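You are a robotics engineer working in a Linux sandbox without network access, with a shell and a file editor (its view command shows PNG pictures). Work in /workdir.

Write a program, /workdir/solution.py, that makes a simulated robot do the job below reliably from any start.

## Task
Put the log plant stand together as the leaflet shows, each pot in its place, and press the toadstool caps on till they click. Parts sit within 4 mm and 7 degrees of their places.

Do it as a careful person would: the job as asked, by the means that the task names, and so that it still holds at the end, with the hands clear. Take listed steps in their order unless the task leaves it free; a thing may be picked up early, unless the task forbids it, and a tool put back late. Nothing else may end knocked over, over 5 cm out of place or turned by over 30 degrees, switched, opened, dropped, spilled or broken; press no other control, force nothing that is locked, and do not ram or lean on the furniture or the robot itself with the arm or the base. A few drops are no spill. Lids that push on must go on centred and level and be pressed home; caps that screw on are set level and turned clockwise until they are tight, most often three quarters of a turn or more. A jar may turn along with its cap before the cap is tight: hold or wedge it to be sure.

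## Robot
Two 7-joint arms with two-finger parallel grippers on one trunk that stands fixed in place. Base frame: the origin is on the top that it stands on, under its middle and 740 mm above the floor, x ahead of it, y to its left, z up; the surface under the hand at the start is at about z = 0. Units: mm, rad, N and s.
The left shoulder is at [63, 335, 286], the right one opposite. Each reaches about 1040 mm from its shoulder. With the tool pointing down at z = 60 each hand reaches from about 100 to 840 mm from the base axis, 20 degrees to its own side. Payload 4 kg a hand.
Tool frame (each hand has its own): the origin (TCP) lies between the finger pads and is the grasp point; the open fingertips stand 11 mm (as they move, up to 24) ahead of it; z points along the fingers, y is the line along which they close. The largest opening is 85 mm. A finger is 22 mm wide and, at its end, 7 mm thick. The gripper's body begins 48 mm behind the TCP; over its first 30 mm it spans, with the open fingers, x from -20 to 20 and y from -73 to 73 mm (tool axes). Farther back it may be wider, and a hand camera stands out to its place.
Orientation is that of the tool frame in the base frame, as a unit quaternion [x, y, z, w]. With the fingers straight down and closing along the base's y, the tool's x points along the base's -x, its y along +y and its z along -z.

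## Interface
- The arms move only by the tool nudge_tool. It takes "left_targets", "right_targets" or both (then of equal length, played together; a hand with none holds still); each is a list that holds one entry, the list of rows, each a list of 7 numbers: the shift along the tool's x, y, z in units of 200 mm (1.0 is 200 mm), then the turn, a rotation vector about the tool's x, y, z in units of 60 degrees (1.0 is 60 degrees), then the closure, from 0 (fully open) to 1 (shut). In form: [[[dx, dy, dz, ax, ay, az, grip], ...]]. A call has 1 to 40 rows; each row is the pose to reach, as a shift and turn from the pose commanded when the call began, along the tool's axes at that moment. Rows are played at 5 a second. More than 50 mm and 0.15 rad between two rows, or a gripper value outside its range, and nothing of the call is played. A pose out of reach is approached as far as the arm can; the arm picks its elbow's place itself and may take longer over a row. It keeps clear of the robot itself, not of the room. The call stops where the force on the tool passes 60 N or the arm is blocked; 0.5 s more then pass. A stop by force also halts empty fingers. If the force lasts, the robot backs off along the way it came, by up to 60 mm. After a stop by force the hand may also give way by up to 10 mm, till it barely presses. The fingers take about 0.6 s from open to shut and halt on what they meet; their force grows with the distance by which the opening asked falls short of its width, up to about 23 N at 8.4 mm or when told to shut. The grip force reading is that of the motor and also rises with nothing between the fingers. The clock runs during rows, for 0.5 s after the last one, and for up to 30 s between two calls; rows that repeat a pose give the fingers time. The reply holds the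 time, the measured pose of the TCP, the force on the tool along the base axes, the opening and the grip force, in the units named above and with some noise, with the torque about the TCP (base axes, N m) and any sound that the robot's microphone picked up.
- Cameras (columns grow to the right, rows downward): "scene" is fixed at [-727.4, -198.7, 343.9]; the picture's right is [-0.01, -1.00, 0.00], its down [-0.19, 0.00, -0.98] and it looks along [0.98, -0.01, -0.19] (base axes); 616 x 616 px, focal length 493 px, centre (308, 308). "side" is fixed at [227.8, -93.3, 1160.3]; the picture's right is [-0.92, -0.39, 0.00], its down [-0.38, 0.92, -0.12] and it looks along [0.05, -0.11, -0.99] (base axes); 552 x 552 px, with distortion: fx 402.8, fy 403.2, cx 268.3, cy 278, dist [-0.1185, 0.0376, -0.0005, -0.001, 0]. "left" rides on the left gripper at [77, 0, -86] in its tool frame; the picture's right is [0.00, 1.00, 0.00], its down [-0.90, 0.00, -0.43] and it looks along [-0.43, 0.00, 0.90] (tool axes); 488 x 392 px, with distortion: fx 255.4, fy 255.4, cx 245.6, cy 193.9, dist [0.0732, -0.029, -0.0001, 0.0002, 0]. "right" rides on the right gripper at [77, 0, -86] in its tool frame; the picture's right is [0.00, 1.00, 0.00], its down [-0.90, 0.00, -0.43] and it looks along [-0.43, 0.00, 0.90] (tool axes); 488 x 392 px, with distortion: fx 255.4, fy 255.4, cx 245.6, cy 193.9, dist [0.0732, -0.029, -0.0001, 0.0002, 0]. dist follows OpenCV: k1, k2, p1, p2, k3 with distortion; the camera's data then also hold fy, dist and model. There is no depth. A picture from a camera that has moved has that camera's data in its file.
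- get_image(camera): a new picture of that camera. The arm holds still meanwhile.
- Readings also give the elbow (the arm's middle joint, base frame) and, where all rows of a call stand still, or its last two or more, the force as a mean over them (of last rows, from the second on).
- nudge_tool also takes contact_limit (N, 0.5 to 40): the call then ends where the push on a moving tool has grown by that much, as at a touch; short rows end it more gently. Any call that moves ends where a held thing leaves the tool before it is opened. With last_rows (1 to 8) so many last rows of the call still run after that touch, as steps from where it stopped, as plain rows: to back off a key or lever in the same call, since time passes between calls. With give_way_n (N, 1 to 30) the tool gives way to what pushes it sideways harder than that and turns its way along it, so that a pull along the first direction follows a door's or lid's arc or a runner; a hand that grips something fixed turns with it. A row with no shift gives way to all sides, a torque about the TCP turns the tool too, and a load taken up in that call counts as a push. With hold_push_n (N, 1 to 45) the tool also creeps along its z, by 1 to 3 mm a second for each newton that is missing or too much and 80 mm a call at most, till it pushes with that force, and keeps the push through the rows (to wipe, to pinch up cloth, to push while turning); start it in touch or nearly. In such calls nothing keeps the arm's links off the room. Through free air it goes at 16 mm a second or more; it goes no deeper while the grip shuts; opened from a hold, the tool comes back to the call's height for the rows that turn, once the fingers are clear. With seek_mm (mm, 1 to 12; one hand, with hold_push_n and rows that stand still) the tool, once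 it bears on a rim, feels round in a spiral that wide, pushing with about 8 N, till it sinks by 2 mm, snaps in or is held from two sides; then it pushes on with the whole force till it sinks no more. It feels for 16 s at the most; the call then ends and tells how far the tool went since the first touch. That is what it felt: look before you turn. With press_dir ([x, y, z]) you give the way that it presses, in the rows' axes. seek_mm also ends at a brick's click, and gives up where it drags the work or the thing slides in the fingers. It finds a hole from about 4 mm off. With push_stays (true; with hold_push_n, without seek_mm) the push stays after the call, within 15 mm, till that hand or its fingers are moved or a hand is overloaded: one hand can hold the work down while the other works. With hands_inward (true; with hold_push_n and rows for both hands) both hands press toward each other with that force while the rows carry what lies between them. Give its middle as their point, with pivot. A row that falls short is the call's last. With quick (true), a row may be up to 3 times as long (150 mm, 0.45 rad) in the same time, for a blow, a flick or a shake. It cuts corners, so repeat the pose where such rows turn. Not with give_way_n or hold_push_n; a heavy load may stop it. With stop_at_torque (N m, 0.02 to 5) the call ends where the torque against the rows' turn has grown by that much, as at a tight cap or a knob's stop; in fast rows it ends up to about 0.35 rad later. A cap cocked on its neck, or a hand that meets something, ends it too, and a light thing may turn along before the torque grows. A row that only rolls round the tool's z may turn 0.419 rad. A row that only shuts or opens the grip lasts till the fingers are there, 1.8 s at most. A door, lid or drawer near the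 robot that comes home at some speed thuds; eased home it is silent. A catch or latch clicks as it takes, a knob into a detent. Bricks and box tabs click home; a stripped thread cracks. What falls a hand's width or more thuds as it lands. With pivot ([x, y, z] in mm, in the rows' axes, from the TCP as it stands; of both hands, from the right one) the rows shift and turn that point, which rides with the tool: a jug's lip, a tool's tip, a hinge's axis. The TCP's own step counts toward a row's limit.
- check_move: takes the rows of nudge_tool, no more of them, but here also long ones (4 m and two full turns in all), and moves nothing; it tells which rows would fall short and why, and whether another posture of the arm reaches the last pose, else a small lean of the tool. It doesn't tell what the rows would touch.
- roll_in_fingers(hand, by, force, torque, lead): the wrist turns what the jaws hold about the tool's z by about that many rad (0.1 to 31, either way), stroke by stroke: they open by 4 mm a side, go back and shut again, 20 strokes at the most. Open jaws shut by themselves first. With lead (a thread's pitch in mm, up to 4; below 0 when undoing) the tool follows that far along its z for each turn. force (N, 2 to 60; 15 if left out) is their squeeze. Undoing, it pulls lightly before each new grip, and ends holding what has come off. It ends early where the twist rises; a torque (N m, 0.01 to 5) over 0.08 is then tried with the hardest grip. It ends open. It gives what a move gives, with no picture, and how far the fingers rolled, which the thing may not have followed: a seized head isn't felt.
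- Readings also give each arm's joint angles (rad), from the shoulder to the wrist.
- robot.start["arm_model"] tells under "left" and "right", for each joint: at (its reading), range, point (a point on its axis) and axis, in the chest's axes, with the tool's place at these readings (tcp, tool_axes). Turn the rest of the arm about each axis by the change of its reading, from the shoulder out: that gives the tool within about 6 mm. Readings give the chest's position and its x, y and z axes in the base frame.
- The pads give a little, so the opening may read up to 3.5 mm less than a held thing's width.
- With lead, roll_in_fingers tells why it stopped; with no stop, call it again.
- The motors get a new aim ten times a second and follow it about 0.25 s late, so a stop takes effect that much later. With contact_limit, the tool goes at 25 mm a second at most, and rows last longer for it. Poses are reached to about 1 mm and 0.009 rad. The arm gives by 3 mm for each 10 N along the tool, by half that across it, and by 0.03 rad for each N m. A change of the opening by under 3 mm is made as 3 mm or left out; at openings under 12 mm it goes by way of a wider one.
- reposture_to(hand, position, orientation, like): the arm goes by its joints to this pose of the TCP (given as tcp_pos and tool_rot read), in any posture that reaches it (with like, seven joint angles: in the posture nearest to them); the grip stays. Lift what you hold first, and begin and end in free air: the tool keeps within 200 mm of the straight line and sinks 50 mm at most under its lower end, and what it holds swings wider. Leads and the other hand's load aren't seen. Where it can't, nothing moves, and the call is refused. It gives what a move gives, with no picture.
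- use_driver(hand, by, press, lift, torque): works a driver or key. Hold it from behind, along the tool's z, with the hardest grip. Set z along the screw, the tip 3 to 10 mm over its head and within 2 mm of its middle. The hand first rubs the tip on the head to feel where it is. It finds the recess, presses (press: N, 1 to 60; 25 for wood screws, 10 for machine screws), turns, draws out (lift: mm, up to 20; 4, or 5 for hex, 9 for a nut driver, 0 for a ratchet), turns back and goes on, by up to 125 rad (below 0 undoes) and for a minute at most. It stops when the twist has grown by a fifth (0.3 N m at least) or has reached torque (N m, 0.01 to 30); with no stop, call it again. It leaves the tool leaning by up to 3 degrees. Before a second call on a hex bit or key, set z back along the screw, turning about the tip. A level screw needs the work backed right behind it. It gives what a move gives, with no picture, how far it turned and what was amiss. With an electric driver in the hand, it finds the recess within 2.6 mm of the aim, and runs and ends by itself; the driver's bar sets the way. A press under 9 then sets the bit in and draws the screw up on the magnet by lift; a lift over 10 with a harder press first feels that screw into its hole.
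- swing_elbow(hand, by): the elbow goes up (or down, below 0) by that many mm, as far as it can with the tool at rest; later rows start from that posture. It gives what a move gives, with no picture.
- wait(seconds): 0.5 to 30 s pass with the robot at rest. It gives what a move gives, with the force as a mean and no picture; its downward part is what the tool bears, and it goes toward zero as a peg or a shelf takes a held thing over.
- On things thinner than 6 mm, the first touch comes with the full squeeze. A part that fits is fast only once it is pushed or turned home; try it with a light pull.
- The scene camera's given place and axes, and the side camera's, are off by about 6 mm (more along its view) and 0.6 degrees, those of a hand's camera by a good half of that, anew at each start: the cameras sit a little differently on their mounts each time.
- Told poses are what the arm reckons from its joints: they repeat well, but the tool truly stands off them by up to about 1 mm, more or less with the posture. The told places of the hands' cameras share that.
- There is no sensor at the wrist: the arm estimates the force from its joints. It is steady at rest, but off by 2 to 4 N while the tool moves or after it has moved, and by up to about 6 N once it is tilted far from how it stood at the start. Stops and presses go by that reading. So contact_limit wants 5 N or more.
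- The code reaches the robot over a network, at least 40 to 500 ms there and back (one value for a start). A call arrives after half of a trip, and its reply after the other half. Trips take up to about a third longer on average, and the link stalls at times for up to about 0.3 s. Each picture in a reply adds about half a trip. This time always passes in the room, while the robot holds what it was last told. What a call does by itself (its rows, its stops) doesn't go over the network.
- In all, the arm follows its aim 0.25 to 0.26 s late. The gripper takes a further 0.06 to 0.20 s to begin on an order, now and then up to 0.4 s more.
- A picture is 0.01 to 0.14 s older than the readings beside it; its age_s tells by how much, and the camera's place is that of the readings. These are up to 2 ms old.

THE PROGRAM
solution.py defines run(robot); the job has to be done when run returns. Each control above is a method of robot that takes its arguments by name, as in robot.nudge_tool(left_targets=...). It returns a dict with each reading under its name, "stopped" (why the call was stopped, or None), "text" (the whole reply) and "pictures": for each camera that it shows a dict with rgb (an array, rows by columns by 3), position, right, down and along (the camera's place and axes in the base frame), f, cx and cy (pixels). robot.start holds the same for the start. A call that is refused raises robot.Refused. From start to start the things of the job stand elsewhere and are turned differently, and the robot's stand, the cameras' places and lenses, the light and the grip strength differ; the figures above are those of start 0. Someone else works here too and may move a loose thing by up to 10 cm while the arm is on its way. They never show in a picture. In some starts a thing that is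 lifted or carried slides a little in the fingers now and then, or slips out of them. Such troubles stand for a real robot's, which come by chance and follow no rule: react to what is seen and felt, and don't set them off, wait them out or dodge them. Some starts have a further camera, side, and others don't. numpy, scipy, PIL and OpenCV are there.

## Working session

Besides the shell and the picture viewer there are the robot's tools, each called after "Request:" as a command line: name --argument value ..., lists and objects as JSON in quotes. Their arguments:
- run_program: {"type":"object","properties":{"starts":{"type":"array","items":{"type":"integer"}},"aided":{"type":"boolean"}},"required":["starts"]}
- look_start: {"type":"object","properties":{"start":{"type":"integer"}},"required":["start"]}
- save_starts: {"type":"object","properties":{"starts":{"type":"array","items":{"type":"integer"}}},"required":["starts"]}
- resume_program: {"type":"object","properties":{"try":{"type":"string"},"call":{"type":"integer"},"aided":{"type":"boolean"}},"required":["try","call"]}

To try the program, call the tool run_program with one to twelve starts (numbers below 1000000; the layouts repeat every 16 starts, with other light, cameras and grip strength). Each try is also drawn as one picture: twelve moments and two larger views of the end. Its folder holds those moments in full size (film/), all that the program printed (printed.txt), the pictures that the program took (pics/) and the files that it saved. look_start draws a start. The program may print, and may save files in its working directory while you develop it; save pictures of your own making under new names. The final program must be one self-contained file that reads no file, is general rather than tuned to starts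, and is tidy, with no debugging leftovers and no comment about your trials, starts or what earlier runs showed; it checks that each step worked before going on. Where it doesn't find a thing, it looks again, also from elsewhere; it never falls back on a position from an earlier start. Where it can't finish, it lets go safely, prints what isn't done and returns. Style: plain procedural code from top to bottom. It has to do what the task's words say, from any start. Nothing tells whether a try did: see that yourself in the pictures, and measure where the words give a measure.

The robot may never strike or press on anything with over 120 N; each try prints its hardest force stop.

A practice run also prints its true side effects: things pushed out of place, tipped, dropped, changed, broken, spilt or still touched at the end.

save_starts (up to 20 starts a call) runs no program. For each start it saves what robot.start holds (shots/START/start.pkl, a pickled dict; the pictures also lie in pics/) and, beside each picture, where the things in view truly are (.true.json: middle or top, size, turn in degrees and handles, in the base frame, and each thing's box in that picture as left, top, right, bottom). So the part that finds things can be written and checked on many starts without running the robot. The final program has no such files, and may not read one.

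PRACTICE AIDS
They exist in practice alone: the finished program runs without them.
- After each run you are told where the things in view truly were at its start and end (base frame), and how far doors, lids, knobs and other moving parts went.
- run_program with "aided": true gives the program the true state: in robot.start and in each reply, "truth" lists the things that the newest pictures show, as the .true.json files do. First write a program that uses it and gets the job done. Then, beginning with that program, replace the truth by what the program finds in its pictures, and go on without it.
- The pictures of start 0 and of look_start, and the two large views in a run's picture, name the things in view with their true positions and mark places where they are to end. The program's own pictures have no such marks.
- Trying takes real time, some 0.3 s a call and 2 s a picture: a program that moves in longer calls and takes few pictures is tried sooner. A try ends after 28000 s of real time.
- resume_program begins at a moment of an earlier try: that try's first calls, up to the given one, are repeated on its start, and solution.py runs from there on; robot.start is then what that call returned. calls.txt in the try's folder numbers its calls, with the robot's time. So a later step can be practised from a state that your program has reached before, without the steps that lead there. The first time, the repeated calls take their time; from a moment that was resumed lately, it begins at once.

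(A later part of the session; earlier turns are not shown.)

```bash
cd /workdir; cat src/p0_head.py src/p1_arm.py src/p2_move.py
```

```text
"""Puts the log plant stand together as its leaflet shows.

The hand cameras find the leaflet, the slab and the loose parts. Each part is then fetched by the hand that
reaches it best, measured in the fingers, felt onto its peg, pressed home and checked. Units: mm, rad, N.
"""
from types import SimpleNamespace

import cv2
import numpy as np
from scipy.interpolate import CubicSpline
from scipy.sparse.csgraph import dijkstra
from scipy.spatial.transform import Rotation

HANDS = ("left", "right")
UP = np.array([0.0, 0.0, 1.0])
YAWS = np.radians(np.arange(0, 360, 15))
TILTS = np.radians([0, 15, -15, 30, -30, 45, -45, 60, 75])
MOST_TRIES = 14
BODY_MARGIN = 6
TRAVEL_MARGIN = 22
ANY_WAY = np.diag([4, 4, 4, 0.15, 0.15, 0])[:5]
JOINT_WEIGHTS = np.array([1, 1.2, 0.8, 1, 0.6, 0.7, 0.4])

# In the tool's frame: where the camera sits, and the middle of the view that the fingers leave free.
CAMERA_AT = np.array([77.0, 0.0, -86.0])
FREE_SIGHT = np.array([-0.2, 0.0, 0.98])


def log_profile(height):
    return [(18.5, 0, "tan"), (16.7, height + 0.4, "bark"), (6, height + 0.4, "tan"), (6, height + 8.3, "tan"),
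            (0, height + 8.3, "tan")]


def pot_profile(colour):
    return [(16, 0, colour), (20, 25, colour), (22, 26, colour), (22, 38, colour), (18.8, 38, colour),
            (18.5, 36.5, "soil"), (11, 37, "soil"), (15, 44, "leaf"), (8, 48, "leaf"), (0, 49, "leaf")]


# The kit. A profile runs from the middle of a part's foot to its top: radius, height and colour up to there.
# width is what the jaws read on the part, grip how high above its foot the fingertips end, and socket how far it
# sinks onto its seat. rests are the tilts at which it lies when fallen; sure is the merit of a fit beyond doubt.
LOG = dict(radius=18.5, width=35, socket=16, rests=[91], sure=1.4)
POT = dict(radius=22.5, height=50, width=43.5, grip=22, socket=8, rests=[80])
SHAPES = {
    "stalk": dict(radius=11, height=44, width=21, grip=3, socket=16, rests=[97], sure=0.65, profile=[
        (10.2, 0, "cream"), (11.2, 6, "cream"), (10, 13, "cream"), (8, 24, "cream"), (7.4, 36.4, "cream"),
        (3.5, 36.4, "cream"), (3.5, 43.6, "cream"), (0, 43.6, "cream")]),
    "cap": dict(radius=19.5, height=20, width=38, grip=1, socket=8, rests=[180], sure=1.2, profile=[
        (17, 0, "cream"), (19.8, 3.7, "red"), (19, 7.5, "red"), (17, 12, "red"), (13.4, 16.3, "red"), (8.6, 19, "red"),
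        (0, 20, "red")]),
    "short log": dict(LOG, height=49, grip=14, profile=log_profile(40)),
    "medium log": dict(LOG, height=84, grip=45, profile=log_profile(75)),
    "tall log": dict(LOG, height=119, grip=80, profile=log_profile(110)),
    "saucer": dict(radius=29.5, height=22, width=57.5, grip=3, socket=9, rests=[90, 180], sure=1.3, profile=[
        (29, 0, "tan"), (28.7, 22.4, "bark"), (20, 22.4, "tan"), (18.5, 14, "tan"), (0, 14, "tan")]),
    "blue pot": dict(POT, sure=0.9, profile=pot_profile("blue")),
    "white pot": dict(POT, sure=0.6, profile=pot_profile("white")),
    "orange pot": dict(POT, sure=0.9, profile=pot_profile("orange")),
}

# The slab in its own frame: where its pale wood meets the bark (every 10 degrees), its leaf and its pegs.
SLAB_RADII = [111.6, 113.7, 111.7, 105.5, 98.9, 93.9, 90.9, 87.7, 83.9, 82.6, 84.6, 89.2, 94.1, 98.0, 102.4, 107.9,
              113.0, 115.3, 112.5, 107.9, 103.7, 100.0, 95.6, 90.4, 86.2, 84.4, 84.2, 84.0, 83.0, 83.2, 86.2, 88.4,
              93.6, 98.1, 101.7, 107.1]
SLAB_LEAF = (32, -67)
SLAB_TOP = 27.0
PEGS = {"left": (-85.7, -25.5), "right": (70.3, -43.8), "short": (-4.6, -44.2), "medium": (48.2, 30.6), "tall": (-45.1, 38.1)}

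# Spots on the bench from above which all of it is seen: along the wall from the leaflet, and out from the wall.
SURVEY_SPOTS = np.array([(0, -420), (-300, -300), (-430, -420), (-300, -540), (0, -600), (300, -540), (450, -420), (300, -300)])

# The leaflet's drawings, by which it is told: middle and half sizes across and up its sloping face, and darkness.
DRAWINGS = [(-150, 196, 46, 25, 1), (-48, 189, 46, 25, 0.5), (51, 186, 46, 25, 0.5), (152, 175, 46, 25, 0.5),
            (146, 212, 9, 26, 1), (-151, 38, 39, 22, 0.55), (-158, 78, 10, 30, 0.7), (-49, 37, 37, 20, 0.5),
            (-55, 78, 9, 30, 0.7), (51, 48, 46, 25, 1), (44, 92, 13, 38, 1.2), (75, 80, 10, 20, 1),
            (152, 70, 44, 34, 1.1), (-70, 292, 130, 12, 0.6)]

# Colours as against the table top: hue in degrees, the range of saturation and that of log brightness.
COLOURS = {
    "tan": (61, 0.25, 0.55, -0.9, 1), "bark": (54, 0.25, 0.55, -3, -0.85), "red": (30, 0.65, 1.8, -3, 1),
    "cream": (69, 0.095, 0.18, -1, 1), "blue": (-115, 0.12, 0.8, -3, 1), "orange": (41, 0.3, 0.78, -3, 1),
    "white": (75, -0.03, 0.08, -1.1, 1), "soil": (95, 0, 0.3, -3, -0.9), "leaf": (145, 0.22, 0.6, -3, 1),
    "moss": (115, 0.3, 0.9, -3, 1),
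}

# The leaflet's steps in their order: the part, the peg over which it goes, and its foot's height there.
STEPS = [
    ("stalk", "left", 27), ("stalk", "right", 27),
    ("cap", "left", 63), ("cap", "right", 63),
    ("short log", "short", 27), ("medium log", "medium", 27), ("tall log", "tall", 27),
    ("saucer", "short", 67), ("saucer", "medium", 102), ("saucer", "tall", 137),
    ("blue pot", "short", 81), ("white pot", "medium", 116), ("orange pot", "tall", 151),
]


# ---------------------------------------------------------------- geometry

def unit(v):
    return v / np.maximum(np.linalg.norm(v, axis=-1, keepdims=True), 1e-9)


def about_z(angle):
    return Rotation.from_rotvec(np.multiply.outer(angle, UP)).as_matrix()


def tool_down(yaw, tilt=0.0):
    """The tool's axes, fingers down, turned by yaw and leant by tilt about the line of closing."""
    lean = Rotation.from_rotvec(np.multiply.outer(tilt, [0.0, 1.0, 0.0])).as_matrix()
    return about_z(yaw) @ np.diag([-1.0, 1.0, -1.0]) @ lean


def on_table(pose, xy, z=0.0):
    """Points given in the frame of a thing that stands at pose (x, y, yaw), in the base frame."""
    xy = np.asarray(xy, float)
    c, s = np.cos(pose[2]), np.sin(pose[2])
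    x, y = pose[0] + c * xy[..., 0] - s * xy[..., 1], pose[1] + s * xy[..., 0] + c * xy[..., 1]
    return np.stack([x, y, np.broadcast_to(z, x.shape)], -1)


def in_frame(pose, points):
    return (points - [pose[0], pose[1], 0.0]) @ about_z(pose[2])


def tip_ahead(gap):
    """How far the fingertips stand ahead of the TCP at this opening."""
    return min(24.0, 11 + np.sqrt(57.15 ** 2 - (gap / 2 - 5) ** 2) - 43.1)


# ---------------------------------------------------------------- the arms' kinematics

def make_arm(start, hand):
    model = start["arm_model"][hand]
    origin, chest = np.array(start["chest position"]), np.array(start["chest axes"]).T
    axes = unit(np.array(model["axis"]) @ chest.T)
    cross = np.array([np.cross(np.eye(3), a) for a in axes])
    arm = SimpleNamespace(
        hand=hand, at=np.array(model["at"]), low=np.array(model["range"])[:, 0], high=np.array(model["range"])[:, 1],
        points=np.array(model["point"]) @ chest.T + origin, axes=axes, cross=cross, cross2=cross @ cross,
        tcp=chest @ model["tcp"] + origin, tool=Rotation.from_matrix(chest @ np.array(model["tool_axes"]).T).as_matrix(),
        closure=0.0, held=None, errand=None, clear_z=0.0, mount=np.zeros(6), white=np.full(3, 160.0))
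    tcp, tool, points, axes = (a[0] for a in forward(arm, np.zeros(7)))
    arm.signs = np.sign([axes[j, 1 if j % 2 else 2] for j in range(7)])
    arm.stretched = tool
    arm.shoulder = np.array([*points[0, :2], points[1, 2]])
    arm.lengths = np.diff([points[1, 2], points[3, 2], points[5, 2], tcp[2]])
    return arm


def forward(arm, q):
    """For each row of joint angles: the TCP, the tool's axes, and a point on each joint and its axis."""
    turn = np.atleast_2d(q) - arm.at
    n = len(turn)
    rot, shift = np.tile(np.eye(3), (n, 1, 1)), np.zeros((n, 3))
    points, axes = np.empty((n, 7, 3)), np.empty((n, 7, 3))
    for j in range(7):
        points[:, j], axes[:, j] = rot @ arm.points[j] + shift, rot @ arm.axes[j]
        angle = turn[:, j, None, None]
        rot = rot @ (np.eye(3) + np.sin(angle) * arm.cross[j] + (1 - np.cos(angle)) * arm.cross2[j])
        shift = points[:, j] - rot @ arm.points[j]
    return rot @ arm.tcp + shift, rot @ arm.tool, points, axes


def follow(arm, q, position, tool, rounds=4):
    """The joint angles with which the arm gets from q to a pose nearby, and whether it gets there."""
    q = np.array(np.atleast_2d(q), float)
    for _ in range(rounds):
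        tcp, rot, points, axes = forward(arm, q)
        miss = np.hstack([(position - tcp) / 300, Rotation.from_matrix(tool @ rot.transpose(0, 2, 1)).as_rotvec()])
        jac = np.concatenate([np.cross(axes, tcp[:, None] - points) / 300, axes], 2)
        step = (jac @ np.linalg.solve(jac.transpose(0, 2, 1) @ jac + 1e-4 * np.eye(6), miss[..., None]))[..., 0]
        q += step / np.maximum(1, np.abs(step).max(1, keepdims=True) / 0.4)
    return q, np.linalg.norm(miss, axis=1) < 0.003


def joint_room(arm, q):
    return np.minimum(q - arm.low, arm.high - q).min(-1)


def postures(arm, positions, tools, swivels=np.radians([0, -20, 20, -40, 40, -62, 62])):
    """Postures for these poses, with the elbow swung to several places; gives them and their poses' numbers."""
    upper, fore, hand = arm.lengths
    which = np.repeat(np.arange(len(positions)), len(swivels))
    swivel = np.tile(swivels, len(positions))[:, None]
    line = positions[which] - hand * tools[which, :, 2] - arm.shoulder
    span = np.linalg.norm(line, axis=1, keepdims=True)
    near = (span[:, 0] > 235) & (span[:, 0] < upper + fore - 8)
    which, swivel, line, span = which[near], swivel[near], unit(line[near]), span[near]
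    if not len(which):
        return np.zeros((0, 7)), which
    above = unit(UP - line * line[:, 2:])
    along = (upper ** 2 - fore ** 2 + span ** 2) / (2 * span)
    elbow = along * line + np.sqrt(upper ** 2 - along ** 2) * (np.cos(swivel) * above + np.sin(swivel) * np.cross(line, above))
    z, onward = unit(elbow), unit(line * span - elbow)
    bend = arm.signs[3] * np.arccos(np.sum(z * onward, 1))
    y = arm.signs[3] * unit(np.cross(z, onward))
    upper_axes = np.stack([np.cross(y, z), y, z], -1)
    fore_axes = upper_axes @ Rotation.from_rotvec(np.outer(bend, [0, 1, 0])).as_matrix()
    wrist_axes = fore_axes.transpose(0, 2, 1) @ tools[which] @ arm.stretched.T
    q = np.column_stack([zyz_angles(upper_axes), bend, zyz_angles(wrist_axes)])
    for j in (0, 4):
        twin = q.copy()
        twin[:, j:j + 3] = twin[:, j:j + 3] * [1, -1, 1] + [np.pi, 0, np.pi]
        q, which = np.vstack([q, twin]), np.tile(which, 2)
    q, reached = follow(arm, q * arm.signs, positions[which], tools[which], 5)
    q = (q + np.pi) % (2 * np.pi) - np.pi
    good = reached & (joint_room(arm, q) > 0.06)
    return q[good], which[good]


def zyz_angles(rot):
    return np.column_stack([np.arctan2(rot[:, 1, 2], rot[:, 0, 2]), np.arccos(np.clip(rot[:, 2, 2], -1, 1)),
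                            np.arctan2(rot[:, 2, 1], -rot[:, 2, 0])])


# ---------------------------------------------------------------- clearances

def hand_balls(gap, held=None):
    """Balls (x, y, z, radius, in the tool's frame) that fill the hand and what it holds."""
    tip, y = tip_ahead(gap), gap / 2
    side = [(x, y + 3.5, tip - back, 4) for x in (-7, 0, 7) for back in (4, 12)]
    side += [(x, y + 7, tip - back, 7) for x in (-5, 5) for back in (22, 34)]
    for x in (-5, 5):
        side += [(x, y + 17, tip - 52, 16), (x, y / 2 + 36, tip / 2 - 69, 16), (x, 46 + y / 4, -86, 16)]
    side += [(0, 14, -71, 23), (58, 28, -152, 21)]
    balls = side + [(x, -y, z, r) for x, y, z, r in side]
    balls += [(0, 0, -105, 42), (0, 0, -137, 42), (0, 0, -175, 45), (0, 0, -215, 45),
              (85, 0, -97, 21), (52, 0, -108, 13), (62, 0, -152, 21)]
    if held is not None:
        shape = SHAPES[held.kind]
        size = min(shape["radius"], shape["height"] / 2)
        ring = [np.zeros(3)] if size == shape["radius"] else circle(held.axis, shape["radius"] - size, 8)
        for z in np.linspace(size, shape["height"] - size, int(shape["height"] / size)):
            balls += [(*(held.foot + z * held.axis + out), size) for out in ring]
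    return np.array(balls, float)


def circle(axis, radius, count):
    a = unit(np.cross(axis, [1.0, 0.0, 0.0] if abs(axis[0]) < 0.7 else [0.0, 1.0, 0.0]))
    angles = np.arange(count)[:, None] * 2 * np.pi / count
    return radius * (np.cos(angles) * a + np.sin(angles) * np.cross(axis, a))


def link_balls(points):
    """Centres and radii of the balls that fill an arm from its shoulder to its wrist."""
    shoulder, elbow, wrist, flange = points[:, 1], points[:, 3], points[:, 5], points[:, 6]
    centres = [shoulder + t * (elbow - shoulder) for t in np.linspace(0, 1, 8)]
    centres += [elbow + t * (wrist - elbow) for t in np.linspace(0, 1, 7)[1:]] + [wrist + 0.3 * (flange - wrist)]
    return np.stack(centres, 1), np.array([72, 66, 56, 52, 52, 56, 66, 72, 66, 54, 48, 48, 58, 64, 56.0])


def to_cylinder(points, foot, axis, radius, height):
    offset = points - foot
    along = offset @ axis
    out = np.sqrt(np.maximum(np.sum(offset * offset, -1) - along ** 2, 0)) - radius
    over = np.maximum(along - height, -along)
    return np.hypot(np.maximum(out, 0), np.maximum(over, 0)) + np.minimum(np.maximum(out, over), 0)


def to_box(points, low, high):
    out = np.maximum(np.array(low) - points, points - np.array(high))
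    return np.linalg.norm(np.maximum(out, 0), axis=-1) + np.minimum(out.max(-1), 0)


def to_mast(points):
    return np.minimum.reduce([
        to_cylinder(points, np.zeros(3), UP, 50, 72), to_box(points, (-122, -30, 70), (74, 30, 97)),
        to_cylinder(points, np.array([-5.0, 0, 95]), unit(np.array([-0.25, 0, 1])), 19, 800),
        to_box(points, (-270, -70, 810), (-110, 70, 970))])


def to_leaflet(job, points):
    x, y, z = np.moveaxis(in_frame(job.leaflet, points), -1, 0)
    return np.hypot(np.maximum(np.abs(x) - 211, 0), np.maximum(np.maximum(0.5 * z - 0.866 * (y + 101), z - 267), -1e-9))


def to_slab(job, points):
    x, y, z = np.moveaxis(in_frame(job.slab, points), -1, 0)
    out = (np.hypot(x / 121, y / 92) - 1) * 92
    return np.hypot(np.maximum(out, 0), np.maximum(z - SLAB_TOP, 0)) + np.minimum(np.maximum(out, z - SLAB_TOP), 0)


def to_room(job, points):
    """How far these points are from the walls, the leaflet, the mast and the far end of the bench."""
    x, y, z = np.moveaxis(in_frame(job.wall, points), -1, 0)
    return np.minimum.reduce([-y - job.wall_doubt * (np.abs(x) + 250), 740 - x, np.maximum(x + 800, z - 290),
                              to_leaflet(job, points), to_mast(points)])


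def to_part(points, part):
    return to_cylinder(points, part.foot, part.axis, SHAPES[part.kind]["radius"], SHAPES[part.kind]["height"])


def to_work(job, points, but=()):
    """How far these points are from the slab, its pegs and the parts."""
    gap = np.full(points.shape[:-1], 200.0)
    low = points[..., 2] < 340
    near = points[low]
    gaps = [gap[low]] + [to_part(near, part) for part in job.parts if not any(part is b for b in but)]
    if job.slab is not None:
        gaps += [to_cylinder(near, on_table(job.slab, peg, SLAB_TOP), UP, 6, 15) for peg in PEGS.values()]
        if not any(job.slab is b for b in but):
            gaps.append(to_slab(job, near))
    gap[low] = np.minimum.reduce(gaps)
    return gap


def to_robot(job, points):
    return np.minimum.reduce([to_cylinder(points, arm.shoulder * [1, 1, 0], UP, 52, 290) for arm in job.arms.values()])


def hand_clearance(job, positions, tools, balls, floor, but=()):
    """The least distance between the hand and its surroundings, down to the floor's height, at each of these poses."""
    centres = positions[:, None] + balls[:, :3] @ tools.transpose(0, 2, 1)
    fixed = np.minimum(to_robot(job, centres), to_room(job, centres)) - BODY_MARGIN
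    return (np.minimum.reduce([to_work(job, centres, but), fixed, centres[..., 2] - floor]) - balls[:, 3]).min(1)


def arm_balls(arm, q, balls):
    """Centres and radii of the links' balls, followed by those of the hand's larger balls."""
    tcp, tool, points, _ = forward(arm, q)
    links, radii = link_balls(points)
    big = balls[balls[:, 3] > 9]
    return np.concatenate([links, tcp[:, None] + big[:, :3] @ tool.transpose(0, 2, 1)], 1), np.append(radii, big[:, 3])


def other_arm(job, arm):
    return job.arms[HANDS[arm.hand == "left"]]


def arms_apart(arm, q, balls, other):
    return ball_gap(*arm_balls(arm, q, balls), *arm_balls(other, other.q, hand_balls(other.gap, other.held)))


def arm_clearance(job, arm, q, balls, alone=False):
    """The least distance of the arm's links from the room, and of arm and hand from the rest of the robot.

    With alone, the other arm counts only up to its shoulder, as it can make way."""
    centres, radii = arm_balls(arm, q, balls)
    links = centres[:, 2:15]
    room = np.minimum.reduce([to_room(job, links), to_work(job, links), links[..., 2] - job.floor + 25])
    room = (room - radii[2:15]).min(1) - 12
    own = ball_gap(centres[:, 13:], radii[13:], centres[:, :4], radii[:4]) - BODY_MARGIN
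    other = other_arm(job, arm)
    if alone:
        across = ball_gap(centres, radii, other.shoulder + [[[0, 0, 0], [0, 0, 120], [0, 0, 240]]], np.array([85, 85, 70]))
    else:
        across = arms_apart(arm, q, balls, other)
    return np.minimum.reduce([room, own, across - 20])


def ball_gap(centres, radii, others, other_radii):
    square = np.sum(centres ** 2, -1)[..., None] + np.sum(others ** 2, -1)[:, None] - 2 * centres @ others.transpose(0, 2, 1)
    return (np.sqrt(np.maximum(square, 0)) - radii[:, None] - other_radii).min((1, 2))


def clearance(job, arm, q, balls, alone=False):
    tcp, tool, _, _ = forward(arm, q)
    return np.minimum(hand_clearance(job, tcp, tool, balls, job.floor), arm_clearance(job, arm, q, balls, alone))


# ---------------------------------------------------------------- moving

class Setback(Exception):
    """A step did not go as planned; the text says how."""


def take_readings(job, reply):
    for hand, arm in job.arms.items():
        arm.q = np.array(reply[hand + "_joint angles"])
        arm.position = np.array(reply[hand + "_tcp_pos"])
        arm.rot = Rotation.from_quat(reply[hand + "_tool_rot"]).as_matrix()
        arm.force = np.array(reply[hand + "_ft_force"])
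        arm.gap = reply[hand + "_finger_gap"]
    job.clicks += any(line.startswith("heard") and "snap" in line for line in reply["text"].splitlines())
    return reply


def rows_to(arm, position, tool, closure, step=40.0):
    shift = arm.aim_rot.T @ (position - arm.aim)
    turn = Rotation.from_matrix(arm.aim_rot.T @ tool).as_rotvec()
    count = int(min(40, np.ceil(max(1, np.linalg.norm(shift) / step, np.linalg.norm(turn) / 0.12))))
    return [[*map(float, np.append(shift / 200, turn / np.radians(60)) * k / count), closure] for k in range(1, count + 1)]


def slide(job, arm, position=None, tool=None, closure=None, step=40.0, dwell=0, **options):
    """Moves the tool in a straight line. With options the robot may end it elsewhere."""
    position = arm.aim if position is None else position
    tool = arm.aim_rot if tool is None else tool
    arm.closure = arm.closure if closure is None else float(closure)
    rows = rows_to(arm, position, tool, arm.closure, step)
    rows += [rows[-1]] * min(dwell, 40 - len(rows))
    reply = take_readings(job, job.robot.nudge_tool(**{arm.hand + "_targets": [rows]}, **options))
    ended_elsewhere = reply["stopped"] or "out of reach" in reply["text"] or "hold_push_n" in options
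    arm.aim, arm.aim_rot = (arm.position, arm.rot) if ended_elsewhere else (position, tool)
    return reply


def move(job, arm, position, tool=None, **options):
    """A straight move that has to arrive, with whatever the hand holds."""
    reply = slide(job, arm, position, tool, **options)
    if has_lost(arm) or np.linalg.norm(arm.position - position) > 4:
        raise Setback(reply["stopped"] or "the %s hand did not get where it was sent" % arm.hand)


def rise(job, arm):
    move(job, arm, np.append(arm.aim[:2], max(arm.clear_z, arm.aim[2])))


def has_lost(arm):
    return arm.held is not None and arm.gap < 3


def closure_for(gap):
    return float(np.clip(1 - gap / 85, 0, 1))


def between(a, b, step):
    return a + np.linspace(0, 1, 3 + int(np.abs(b - a).sum() / step))[:, None] * (b - a)


def find_path(job, arm, goal, alone=False):
    """Postures from the present one to the goal, between which the arm can go straight by its joints."""
    balls = hand_balls(arm.gap, arm.held)
    ends = np.array([arm.q, goal])
    end_gaps = np.minimum(clearance(job, arm, ends, balls, alone), TRAVEL_MARGIN)
    if end_gaps[1] < -3:
        return None
    least_down = min(0.72, *(-forward(arm, ends)[1][:, 2, 2] - 0.05))

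    def free(q):
        from_ends = np.abs(q[:, None] - ends).max(-1)
        needed = np.minimum((end_gaps - 3 + 50 * from_ends).min(1), TRAVEL_MARGIN)
        return (clearance(job, arm, q, balls, alone) >= needed) & (-forward(arm, q)[1][:, 2, 2] >= least_down)

    def way_free(a, b):
        q = between(a, b, 0.06)
        return free(q[2::4]).all() and free(q).all()

    if way_free(*ends):
        return [goal]
    tcp, tool, _, _ = forward(arm, ends)
    lifted, nodes = ends, [ends]
    for lift in (40, 80, 130, 190):
        lifted, reached = follow(arm, lifted, tcp + lift * UP, tool)
        nodes.append(lifted[reached])
    for spread in (0.2, 0.45, 0.8):
        high = np.vstack(nodes[:5])
        a, b = high[job.random.integers(len(high), size=(2, 250))]
        nodes.append(a + job.random.random((250, 1)) * (b - a) + job.random.normal(0, spread, (250, 7)))
        nodes[-1] = nodes[-1][joint_room(arm, nodes[-1]) > 0.1]
        nodes[-1] = nodes[-1][free(nodes[-1])][:50]
        q = np.vstack([ends] + [n[(joint_room(arm, n) > 0.05) & free(n)] for n in nodes[1:] if len(n)])
        length = np.linalg.norm((q[:, None] - q) * JOINT_WEIGHTS, axis=-1)
        length = length ** 1.15 + 0.15
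        checked = set()
        for _ in range(250):
            total, before = dijkstra(length, indices=0, return_predecessors=True)
            if not np.isfinite(total[1]):
                break
            path = [1]
            while path[-1] != 0:
                path.append(before[path[-1]])
            for i, j in zip(path, path[1:]):
                if (i, j) not in checked and not way_free(q[i], q[j]):
                    length[i, j] = length[j, i] = 0
                    break
                checked.add((i, j))
            else:
                return list(q[path[-2::-1]])
    return None


def travel(job, arm, goal, then=()):
    """Takes the arm to a posture, if there is a way. The other arm makes way for that and for the postures that follow."""
    path = find_path(job, arm, goal, alone=True)
    if path is None:
        return False
    way = np.vstack([between(a, b, 0.5) for a, b in zip([arm.q] + path, path)] + list(then))
    make_way(job, arm, way)
    gaps = arms_apart(arm, way, hand_balls(arm.gap, arm.held), other_arm(job, arm))
    if gaps.min() < 55:
        path = find_path(job, arm, goal) if gaps[-1] > 20 else None
    if path is not None:
        run_path(job, arm, path)
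    return path is not None


def run_path(job, arm, path):
    last, arm.clear_z = arm.q, 0.0
    for corner in path:
        for t in np.linspace(0, 1, 2 + int(np.abs(corner - last).max() / 0.7))[1:]:
            q = last + t * (corner - last)
            tcp, tool = (a[0] for a in forward(arm, q)[:2])
            try:
                reply = job.robot.reposture_to(hand=arm.hand, position=tcp.tolist(), like=q.tolist(),
                                               orientation=Rotation.from_matrix(tool).as_quat().tolist())
            except job.robot.Refused as refusal:
                raise Setback("the %s arm can't go there: %s" % (arm.hand, refusal))
            take_readings(job, reply)
            arm.aim, arm.aim_rot = (arm.position, arm.rot) if reply["stopped"] else (tcp, tool)
            if reply["stopped"] or has_lost(arm):
                raise Setback(reply["stopped"] or "the %s left the hand" % arm.held.kind)
        last = corner


def joint_distance(a, b):
    return np.linalg.norm((a - b) * JOINT_WEIGHTS, axis=-1)


def make_way(job, arm, way):
    """Moves the idle arm aside if it would hamper the other in these postures."""
    idle = other_arm(job, arm)
    busy, radii = arm_balls(arm, way, hand_balls(arm.gap, arm.held))
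    balls = hand_balls(idle.gap, idle.held)

    def room_left(q):
        centres = arm_balls(idle, q, balls)
        return np.min([ball_gap(*centres, one[None], radii) for one in busy], 0)

    now = room_left(idle.q)[0]
    if now > 65:
        return
    side, yaw, reach = (a.ravel() for a in np.meshgrid(np.radians(np.arange(0, 360, 20)), YAWS[::6], [260, 380]))
    positions = idle.shoulder * [1, 1, 0] + np.column_stack([reach * np.cos(side), reach * np.sin(side), 0 * side + 380])
    q = postures(idle, positions, tool_down(side + yaw), np.radians([0, -30, 30]))[0]
    q = q[np.argsort(joint_distance(q, idle.q))][:900]
    q = q[(clearance(job, idle, q, balls) > TRAVEL_MARGIN) & (joint_room(idle, q) > 0.25)]
    gaps = room_left(q)
    cost = joint_distance(q, idle.q) - np.minimum(gaps, 160) / 50 + np.maximum(70 - gaps, 0) / 4
    for i in np.argsort(cost)[:12:3]:
        path = find_path(job, idle, q[i]) if gaps[i] > now + 5 else None
        if path is not None:
            return run_path(job, idle, path)


def bring_camera(job, arms, spots, tools, height):
    """Brings a hand's camera to the handiest of these views: of a spot, from a height, with the tool so turned."""
    sights = tools @ FREE_SIGHT
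    eyes = spots + sights * ((height - spots[..., 2]) / sights[:, 2])[:, None]
    options = []
    for arm in arms:
        q, _ = postures(arm, eyes - tools @ CAMERA_AT, tools)
        q = q[np.argsort(joint_distance(q, arm.q))][:400]
        if len(q):
            gaps = clearance(job, arm, q, hand_balls(arm.gap, arm.held), alone=True)
            cost = joint_distance(q, arm.q) + 3 * np.maximum(0.3 - joint_room(arm, q), 0) - np.minimum(gaps, 40) / 40
            options += [(cost[i], arm, q[i]) for i in np.flatnonzero(gaps > 15)]
    for _, arm, goal in sorted(options, key=lambda option: option[0])[:12:4]:
        if travel(job, arm, goal):
            return arm
    return None
```

```bash
cd /workdir; cat src/p3a_view.py src/p3b_model.py src/p3d_parts.py
```

```text
# ---------------------------------------------------------------- pictures

def make_view(picture):
    view = SimpleNamespace(
        rgb=picture["rgb"], told_eye=np.array(picture["position"], float),
        told_axes=np.column_stack([picture["right"], picture["down"], picture["along"]]),
        focal=np.array([picture["f"], picture.get("fy") or picture["f"]]), centre=np.array([picture["cx"], picture["cy"]]),
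        dist=np.zeros(5) if picture.get("dist") is None else np.array(picture["dist"]))
    return remount(view, np.zeros(6))


def look(job, camera):
    view = make_view(job.robot.get_image(camera=camera)["pictures"][camera])
    view.hand = camera if camera in HANDS else None
    if view.hand:
        arm = job.arms[camera]
        view.told_eye = arm.position + arm.rot @ CAMERA_AT
        develop(remount(view, arm.mount), arm.white)
    mask_robot(job, view)
    return view


def remount(view, mount):
    """Corrects the camera's told place by a shift and a turn along its own axes."""
    view.eye = view.told_eye + view.told_axes @ mount[:3]
    view.axes = view.told_axes @ Rotation.from_rotvec(mount[3:]).as_matrix()
    return view


def project(view, points):
    """The pixels that show these points; points behind the camera land outside the picture."""
    seen = (points - view.eye) @ view.axes
    depth = np.maximum(seen[..., 2], np.hypot(seen[..., 0], seen[..., 1]) / 1.5 + 1e-6)
    x, y = seen[..., 0] / depth, seen[..., 1] / depth
    k1, k2, p1, p2, k3 = view.dist
    r2 = x * x + y * y
    gain = 1 + r2 * (k1 + r2 * (k2 + r2 * k3))
    return np.stack([x * gain + 2 * p1 * x * y + p2 * (r2 + 2 * x * x),
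                     y * gain + 2 * p2 * x * y + p1 * (r2 + 2 * y * y)], -1) * view.focal + view.centre


def pick(image, pixels):
    """The image's values between its pixels; zero outside of it."""
    flat = pixels.reshape(-1, 2).astype(np.float32)
    padded = np.vstack([flat, np.zeros((-len(flat) % 256 or 256, 2), np.float32)]).reshape(-1, 256, 2)
    values = cv2.remap(image, padded, None, cv2.INTER_LINEAR)
    return values.reshape(-1, *image.shape[2:])[:len(flat)].reshape(pixels.shape[:-1] + image.shape[2:])


def blurred(image, width):
    return cv2.GaussianBlur(np.float32(image), (0, 0), width)


def table_colour(views):
    """The colour that the table top has in this camera: the commonest light, nearly grey one."""
    rgb = np.vstack([blurred(view.rgb, 1.5)[::4, ::4].reshape(-1, 3) for view in views])
    chroma = chroma_of(rgb) / (rgb.mean(1, keepdims=True) + 8)
    light = (rgb.mean(1) > 0.6 * np.percentile(rgb.mean(1), 90)) & (np.abs(chroma - [0.05, 0.1]).max(1) < 0.17)
    middle = np.median(chroma[light], 0)
    return np.median(rgb[light & (np.abs(chroma - middle).max(1) < 0.06)], 0)


def chroma_of(rgb):
    return np.stack([rgb[..., 0] - rgb[..., 1], (rgb[..., 0] + rgb[..., 1]) / 2 - rgb[..., 2]], -1)


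def develop(view, white):
    """Adds maps to a view: how well each pixel fits each colour, its edges, and its woody warmth."""
    rgb = blurred(view.rgb, 0.8) / np.float32(white)
    light, chroma = rgb.mean(-1) + 0.06, chroma_of(rgb)
    red, yellow = np.moveaxis(chroma / light[..., None], -1, 0)
    level = np.log(light)
    view.colours = np.empty((len(COLOURS), *light.shape), np.uint8)
    for i, (name, (hue, least, most, darkest, brightest)) in enumerate(COLOURS.items()):
        c, s = np.float32(np.cos(np.radians(hue))), np.float32(np.sin(np.radians(hue)))
        along, across = red * c + yellow * s, yellow * c - red * s
        nearest = np.clip(along, least, most)
        spread = 0.012 + 0.005 / light + (0.25 if name in ("leaf", "moss", "soil") else 0.08) * np.abs(nearest)
        off = (np.hypot(along - nearest, across) / spread) ** 2 + ((level - np.clip(level, darkest, brightest)) / 0.4) ** 2
        view.colours[i] = (120 if name == "white" else 200) * np.exp(-off / 2) + 0.5
    layers = np.dstack([light, 2.5 * chroma])
    local = blurred(light, 3)[..., None] * 8
    gx, gy = cv2.Sobel(layers, -1, 1, 0) / local, cv2.Sobel(layers, -1, 0, 1) / local
    tensor = np.dstack([(gx * gx).sum(-1), (gx * gy).sum(-1), (gy * gy).sum(-1)])
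    view.edges = tensor / (blurred(np.sqrt(tensor[..., 0] + tensor[..., 2]), 4)[..., None] + 0.03) ** 2
    view.warmth = rgb[..., 0] - rgb[..., 2]
    return view


def vote(fits):
    """Values of a colour map as votes for that colour, from -1 to 1."""
    return np.float32(fits) / 100 - 1


def blot(view, mask, points):
    """Clears the mask where the body that these points span shows."""
    if ((points - view.eye) @ view.axes[:, 2]).max() > 5:
        cv2.fillConvexPoly(mask, cv2.convexHull(np.int32(np.round(project(view, points)))), 0)


def blot_balls(view, mask, centres, radii):
    for centre, radius in zip(centres, radii):
        span = np.linalg.norm(centre - view.eye)
        sight = (centre - view.eye) / span
        if span > radius + 5 and sight @ view.axes[:, 2] > 0.62 - radius / span:
            blot(view, mask, centre + circle(sight, radius * span / np.sqrt(span ** 2 - radius ** 2), 12))


def hull_of(part, margin=0.0):
    shape = SHAPES[part.kind]
    rim = part.foot + circle(part.axis, shape["radius"] + margin, 14)
    return np.vstack([rim, rim + shape["height"] * part.axis])


def mask_robot(job, view):
    """Notes which pixels are free of the arms, of what they hold and of the mast."""
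    view.free = np.ones(view.rgb.shape[:2], np.float32)
    for arm in job.arms.values():
        balls = hand_balls(arm.gap, arm.held)
        centres, radii = link_balls(forward(arm, arm.q)[2])
        blot_balls(view, view.free, centres[0], radii - 4)
        blot_balls(view, view.free, arm.shoulder * [1, 1, 0] + np.arange(30, 290, 40)[:, None] * UP, [50] * 7)
        blot_balls(view, view.free, arm.position + balls[:, :3] @ arm.rot.T, balls[:, 3] + 3)
    blot(view, view.free, np.vstack([50 * ring(14), 50 * ring(14) + 72 * UP]))
    blot(view, view.free, np.array([(x, y, z) for x in (-120, 72) for y in (-28, 28) for z in (72, 95.0)]))
    rise = np.arange(0, 760, 20)[:, None]
    blot_balls(view, view.free, [-5, 0, 95] + rise * [-0.25, 0, 1], [22] * len(rise))


def mask_of(job, view, behind=None):
    """The pixels that are free of the robot, the leaflet and the known parts; or only of those in front of a part."""
    mask = view.free.copy()
    face = [(x, y, z) for x in np.linspace(-218, 218, 9) for y, z in ((-106, 0), (-28, 136), (52, 272), (100, 0))]
    if behind is None:
        blot(view, mask, on_table(job.leaflet, np.array(face)[:, :2], np.array(face)[:, 2]))
    for part in job.parts:
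        if behind is None or np.linalg.norm(middle_of(part) - view.eye) < np.linalg.norm(middle_of(behind) - view.eye) - 1:
            blot(view, mask, hull_of(part, 1.0))
    return mask


# ---------------------------------------------------------------- how the parts look

def make_model(profile):
    """Points on a part's faces and rims, its profile's slopes, and a mask of its inside by radius and height."""
    corners = np.array([(0, 0)] + [corner[:2] for corner in profile], float)
    runs = np.diff(corners, axis=0)
    normals = unit(runs[:, ::-1] * [1, -1])
    faces, rims, slopes = [], [], []
    for i, (_, _, colour) in enumerate(profile):
        length = np.linalg.norm(runs[i])
        count = int(np.ceil(length / 2.5))
        crisp = colour not in ("soil", "leaf")
        for r, z in corners[i] + runs[i] * (np.arange(count)[:, None] + 0.5) / count:
            out = ring(max(3, int(r * 1.8)), len(faces))
            area = 2 * np.pi * r * length / count / len(out)
            faces += [(*(r * o + z * UP), *(normals[i, 0] * o + normals[i, 1] * UP), area, list(COLOURS).index(colour)) for o in out]
            slopes += [(r, z, *normals[i])] * crisp
        r, z = corners[i + 1]
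        if r > 0 and crisp:
            sharp = normals[i] @ normals[i + 1] < 0.8 or colour != profile[i + 1][2]
            rims += [(*(r * o + z * UP), *np.cross(UP, o), *(normals[i, 0] * o + normals[i, 1] * UP),
                      *(normals[i + 1, 0] * o + normals[i + 1, 1] * UP), sharp) for o in ring(int(r * 2.5))]
    solid = cv2.fillPoly(np.zeros((500, 130), np.uint8), [np.int32(corners * 4)], 1)
    solid = cv2.erode(solid, np.ones((5, 5), np.uint8)) * (np.arange(500) > 2)[:, None]
    faces = np.random.default_rng(0).permutation(np.array(faces))
    return SimpleNamespace(faces=faces, rims=np.array(rims), slopes=np.array(slopes), solid=np.float32(solid))


def ring(count, phase=0.0):
    angles = phase + np.arange(count) * 2 * np.pi / count
    return np.column_stack([np.cos(angles), np.sin(angles), 0 * angles])


def frames_of(axes):
    """Rotations whose third columns are these axes."""
    first = unit(np.cross(axes, np.where(np.abs(axes[..., 2:]) > 0.7, [0.0, 1.0, 0.0], UP)))
    return np.stack([first, np.cross(axes, first), axes], -1)


def in_sight(model, points, eye):
    """Which of these points of a part the part itself doesn't hide from the eye; all in the part's frame."""
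    way = points[:, None] + unit(eye - points)[:, None] * np.geomspace(1.5, 60, 14)[:, None]
    return pick(model.solid, 4 * np.stack([np.hypot(way[..., 0], way[..., 1]), way[..., 2]], -1)).max(1) < 0.5


def outlines(model, eye):
    """Points on the edges that a part shows to the eye, and the way that each edge runs; in the part's frame."""
    r, z, out, up = model.slopes.T
    cosine = (out * r - up * (eye[2] - z)) / (out * np.hypot(*eye[:2]) + 1e-9)
    below, above = (np.sum(model.rims[:, k:k + 3] * (eye - model.rims[:, :3]), 1) > 0 for k in (6, 9))
    edges = [model.rims[(below != above) | (below & (model.rims[:, 12] > 0)), :6]]
    for sign in (1, -1):
        angle = np.arctan2(eye[1], eye[0]) + sign * np.arccos(np.clip(cosine, -1, 1))
        points = np.column_stack([r * np.cos(angle), r * np.sin(angle), z])
        normals = np.column_stack([out * np.cos(angle), out * np.sin(angle), up])
        edges.append(np.hstack([points, unit(np.cross(normals, eye - points))])[np.abs(cosine) < 1])
    edges = np.vstack(edges)
    edges = edges[in_sight(model, edges[:, :3], eye)]
    return edges[:, :3], edges[:, 3:]


def middle_of(part):
    return part.foot + part.axis * SHAPES[part.kind]["height"] / 2


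def looks_of(job, part, view, mask):
    """The edges and patches of colour that the view should show of the part, and the share of it in sight."""
    model, frame = job.models[part.kind], frames_of(part.axis)
    eye = (view.eye - part.foot) @ frame
    points, runs = outlines(model, eye)
    points, runs = part.foot + points @ frame.T, runs @ frame.T
    pixels = project(view, points)
    clear = pick(mask, pixels) > 0.9
    runs = unit(project(view, points + runs) - pixels)[clear]
    faces = model.faces[:500]
    areas = faces[:, 6] * np.sum(faces[:, 3:6] * unit(eye - faces[:, :3]), 1)
    shown = np.flatnonzero(areas > 0)[:200]
    shown = shown[in_sight(model, faces[shown, :3], eye)]
    patches = part.foot + faces[shown, :3] @ frame.T
    weights = areas[shown] / areas[shown].sum() * (pick(mask, project(view, patches)) > 0.9)
    return SimpleNamespace(view=view, points=np.vstack([points[clear], patches]), runs=runs, weights=weights,
                           colours=faces[shown, 7].astype(int), share=weights.sum(), edge_count=len(points))


def agreement(looks, middle, moves):
    """How well the picture's edges and colours agree with these looks, after each small shift and turn."""
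    view, count = looks.view, len(looks.runs)
    points = looks.points + moves[:, None, :3] + np.cross(moves[:, None, 3:], looks.points - middle)
    pixels = project(view, points)
    xx, xy, yy = np.moveaxis(pick(view.edges, pixels[:, :count]), -1, 0)
    x, y = looks.runs.T
    along = np.maximum(xx * x * x + 2 * xy * x * y + yy * y * y, 0)
    edges = (np.sqrt(np.maximum(xx + yy - along, 0)) - np.sqrt(along)).sum(1) / looks.edge_count
    colours = sum(vote(pick(view.colours[c], pixels[:, count:][:, looks.colours == c])) @ looks.weights[looks.colours == c]
                  for c in np.unique(looks.colours))
    return edges, colours


def fit_part(job, part, views, masks, freedom, rounds=6):
    """The pose near the part's own that best fits the views; freedom's rows are its likely shifts and turns."""
    part = make_part(part.kind, part.foot, part.axis)
    freedom = np.array(freedom, float)
    moved = np.zeros(len(freedom))
    for reach in list(np.geomspace(1.2, 0.15 / np.abs(freedom[:, :3]).max(), rounds)) + [0]:
        looks = [looks_of(job, part, view, mask) for view, mask in zip(views, masks)]
        looks = [one for one in looks if one.share > 0.25]
        part.seen = sum(one.share for one in looks)
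        part.edges = part.colours = 0.0
        if not looks:
            break
        tries = job.random.normal(0, reach, (50 * len(freedom) + 20 if reach else 1, len(freedom)))
        tries[0] = 0
        middle = middle_of(part)
        edges, colours = np.sum([agreement(one, middle, tries @ freedom) for one in looks], 0) / part.seen
        best = np.argmax(edges + colours - 0.02 * np.sum((moved + tries) ** 2, 1))
        moved += tries[best]
        shift, turn = np.split(tries[best] @ freedom, 2)
        part.axis = Rotation.from_rotvec(turn).apply(part.axis)
        part.foot = middle + shift - part.axis * SHAPES[part.kind]["height"] / 2
        part.edges, part.colours = edges[best], colours[best]
    part.merit = part.edges + part.colours
    return part


def on_the_flat(spread):
    return spread * np.eye(6)[:2]


# ---------------------------------------------------------------- finding the parts

def make_part(kind, foot, axis=UP, step=None):
    """A part; step is the number of the leaflet's step that it fills, or None while it is loose."""
    return SimpleNamespace(kind=kind, foot=foot, axis=axis, step=step, clicked=False)


def foot_height(kind, axis):
    """How high the middle of a part's foot is above the surface on which the part rests with this axis."""
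    radii, heights = np.array([corner[:2] for corner in SHAPES[kind]["profile"]]).T
    return np.max(radii * np.hypot(*axis[:2]) - heights * axis[2])


def rest_axes(kind):
    """The ways in which a fallen part may come to lie."""
    axes = []
    for tilt in np.radians(SHAPES[kind]["rests"]):
        axes += list(np.sin(tilt) * ring(1 if tilt > 3 else 16) + np.cos(tilt) * UP)
    return axes


def colour_votes(job, kind, views, masks, feet, axis):
    """How well the views' colours agree with a part that has its foot at each of these places."""
    faces, frame = job.models[kind].faces[:90], frames_of(axis)
    colours = faces[:, 7].astype(int)
    votes, seen = np.zeros(len(feet)), np.zeros(len(feet))
    for view, mask in zip(views, masks):
        which = np.flatnonzero(pick(mask, project(view, feet + axis * SHAPES[kind]["height"] / 2)) > 0)
        areas = np.maximum(unit(view.eye - feet[which]) @ frame @ faces[:, 3:6].T, 0) * faces[:, 6]
        pixels = project(view, feet[which, None] + faces[:, :3] @ frame.T)
        weights = areas / areas.sum(1, keepdims=True) * pick(mask, pixels)
        seen[which] += weights.sum(1)
        for c in np.unique(colours):
            votes[which] += np.sum(vote(pick(view.colours[c], pixels[:, colours == c])) * weights[:, colours == c], 1)
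    return (votes - 0.3) / (seen + 0.3)


def likely_places(job, kind, views, masks, cells, axes):
    """Parts of this kind, at the places among these cells where the colours speak for one, the likeliest first."""
    faces = job.models[kind].faces
    telling = faces[faces[:, 7] != list(COLOURS).index("white")]
    key = np.average(telling[:, 2], weights=telling[:, 6])
    hints = [np.dstack([vote(cv2.dilate(view.colours[np.unique(telling[:, 7]).astype(int)].max(0), np.ones((5, 5)))) * mask, mask])
             for view, mask in zip(views, masks)]
    floors = cells + np.where(to_slab(job, cells + SLAB_TOP / 2 * UP) < 0, SLAB_TOP, 0)[:, None] * UP
    found, hinted = [], {}
    for axis in axes:
        height = round(foot_height(kind, axis) + key * axis[2], 1)
        if height not in hinted:
            hint, seen = sum(pick(image, project(view, floors + height * UP)) for view, image in zip(views, hints)).T
            hinted[height] = floors[hint > 0.1 * seen + 0.1] + height * UP
        feet = hinted[height] - key * axis
        votes = colour_votes(job, kind, views, masks, feet, axis)
        found += [(votes[i], make_part(kind, feet[i], axis)) for i in np.argsort(-votes)[:600] if votes[i] > -0.35]
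    places = []
    for _, part in sorted(found, key=lambda one: -one[0]):
        if all(np.linalg.norm(middle_of(part) - middle_of(other)) > 1.3 * SHAPES[kind]["radius"] for other in places):
            places.append(part)
    return places


def resting_freedom(part, spread):
    """The shifts and turns that a part's pose may be off by while it rests on something."""
    if abs(part.axis[2]) > 0.99:
        return on_the_flat(spread)
    across = unit(np.cross(UP, part.axis))
    return np.vstack([on_the_flat(spread), [0, 0, 0.3 * spread, 0, 0, 0], [0, 0, 0, *(0.04 * spread * UP)], [0, 0, 0, *(0.02 * spread * across)]])


def refit(job, part, views, freedom):
    """Fits a part to the three views that show it best."""
    middle = middle_of(part)
    views = [view for view in views if pick(view.free, project(view, middle[None]))[0] > 0.9]
    views = sorted(views, key=lambda view: np.linalg.norm(view.eye - middle))[:3]
    return fit_part(job, part, views, [mask_of(job, view, part) for view in views], freedom)
```

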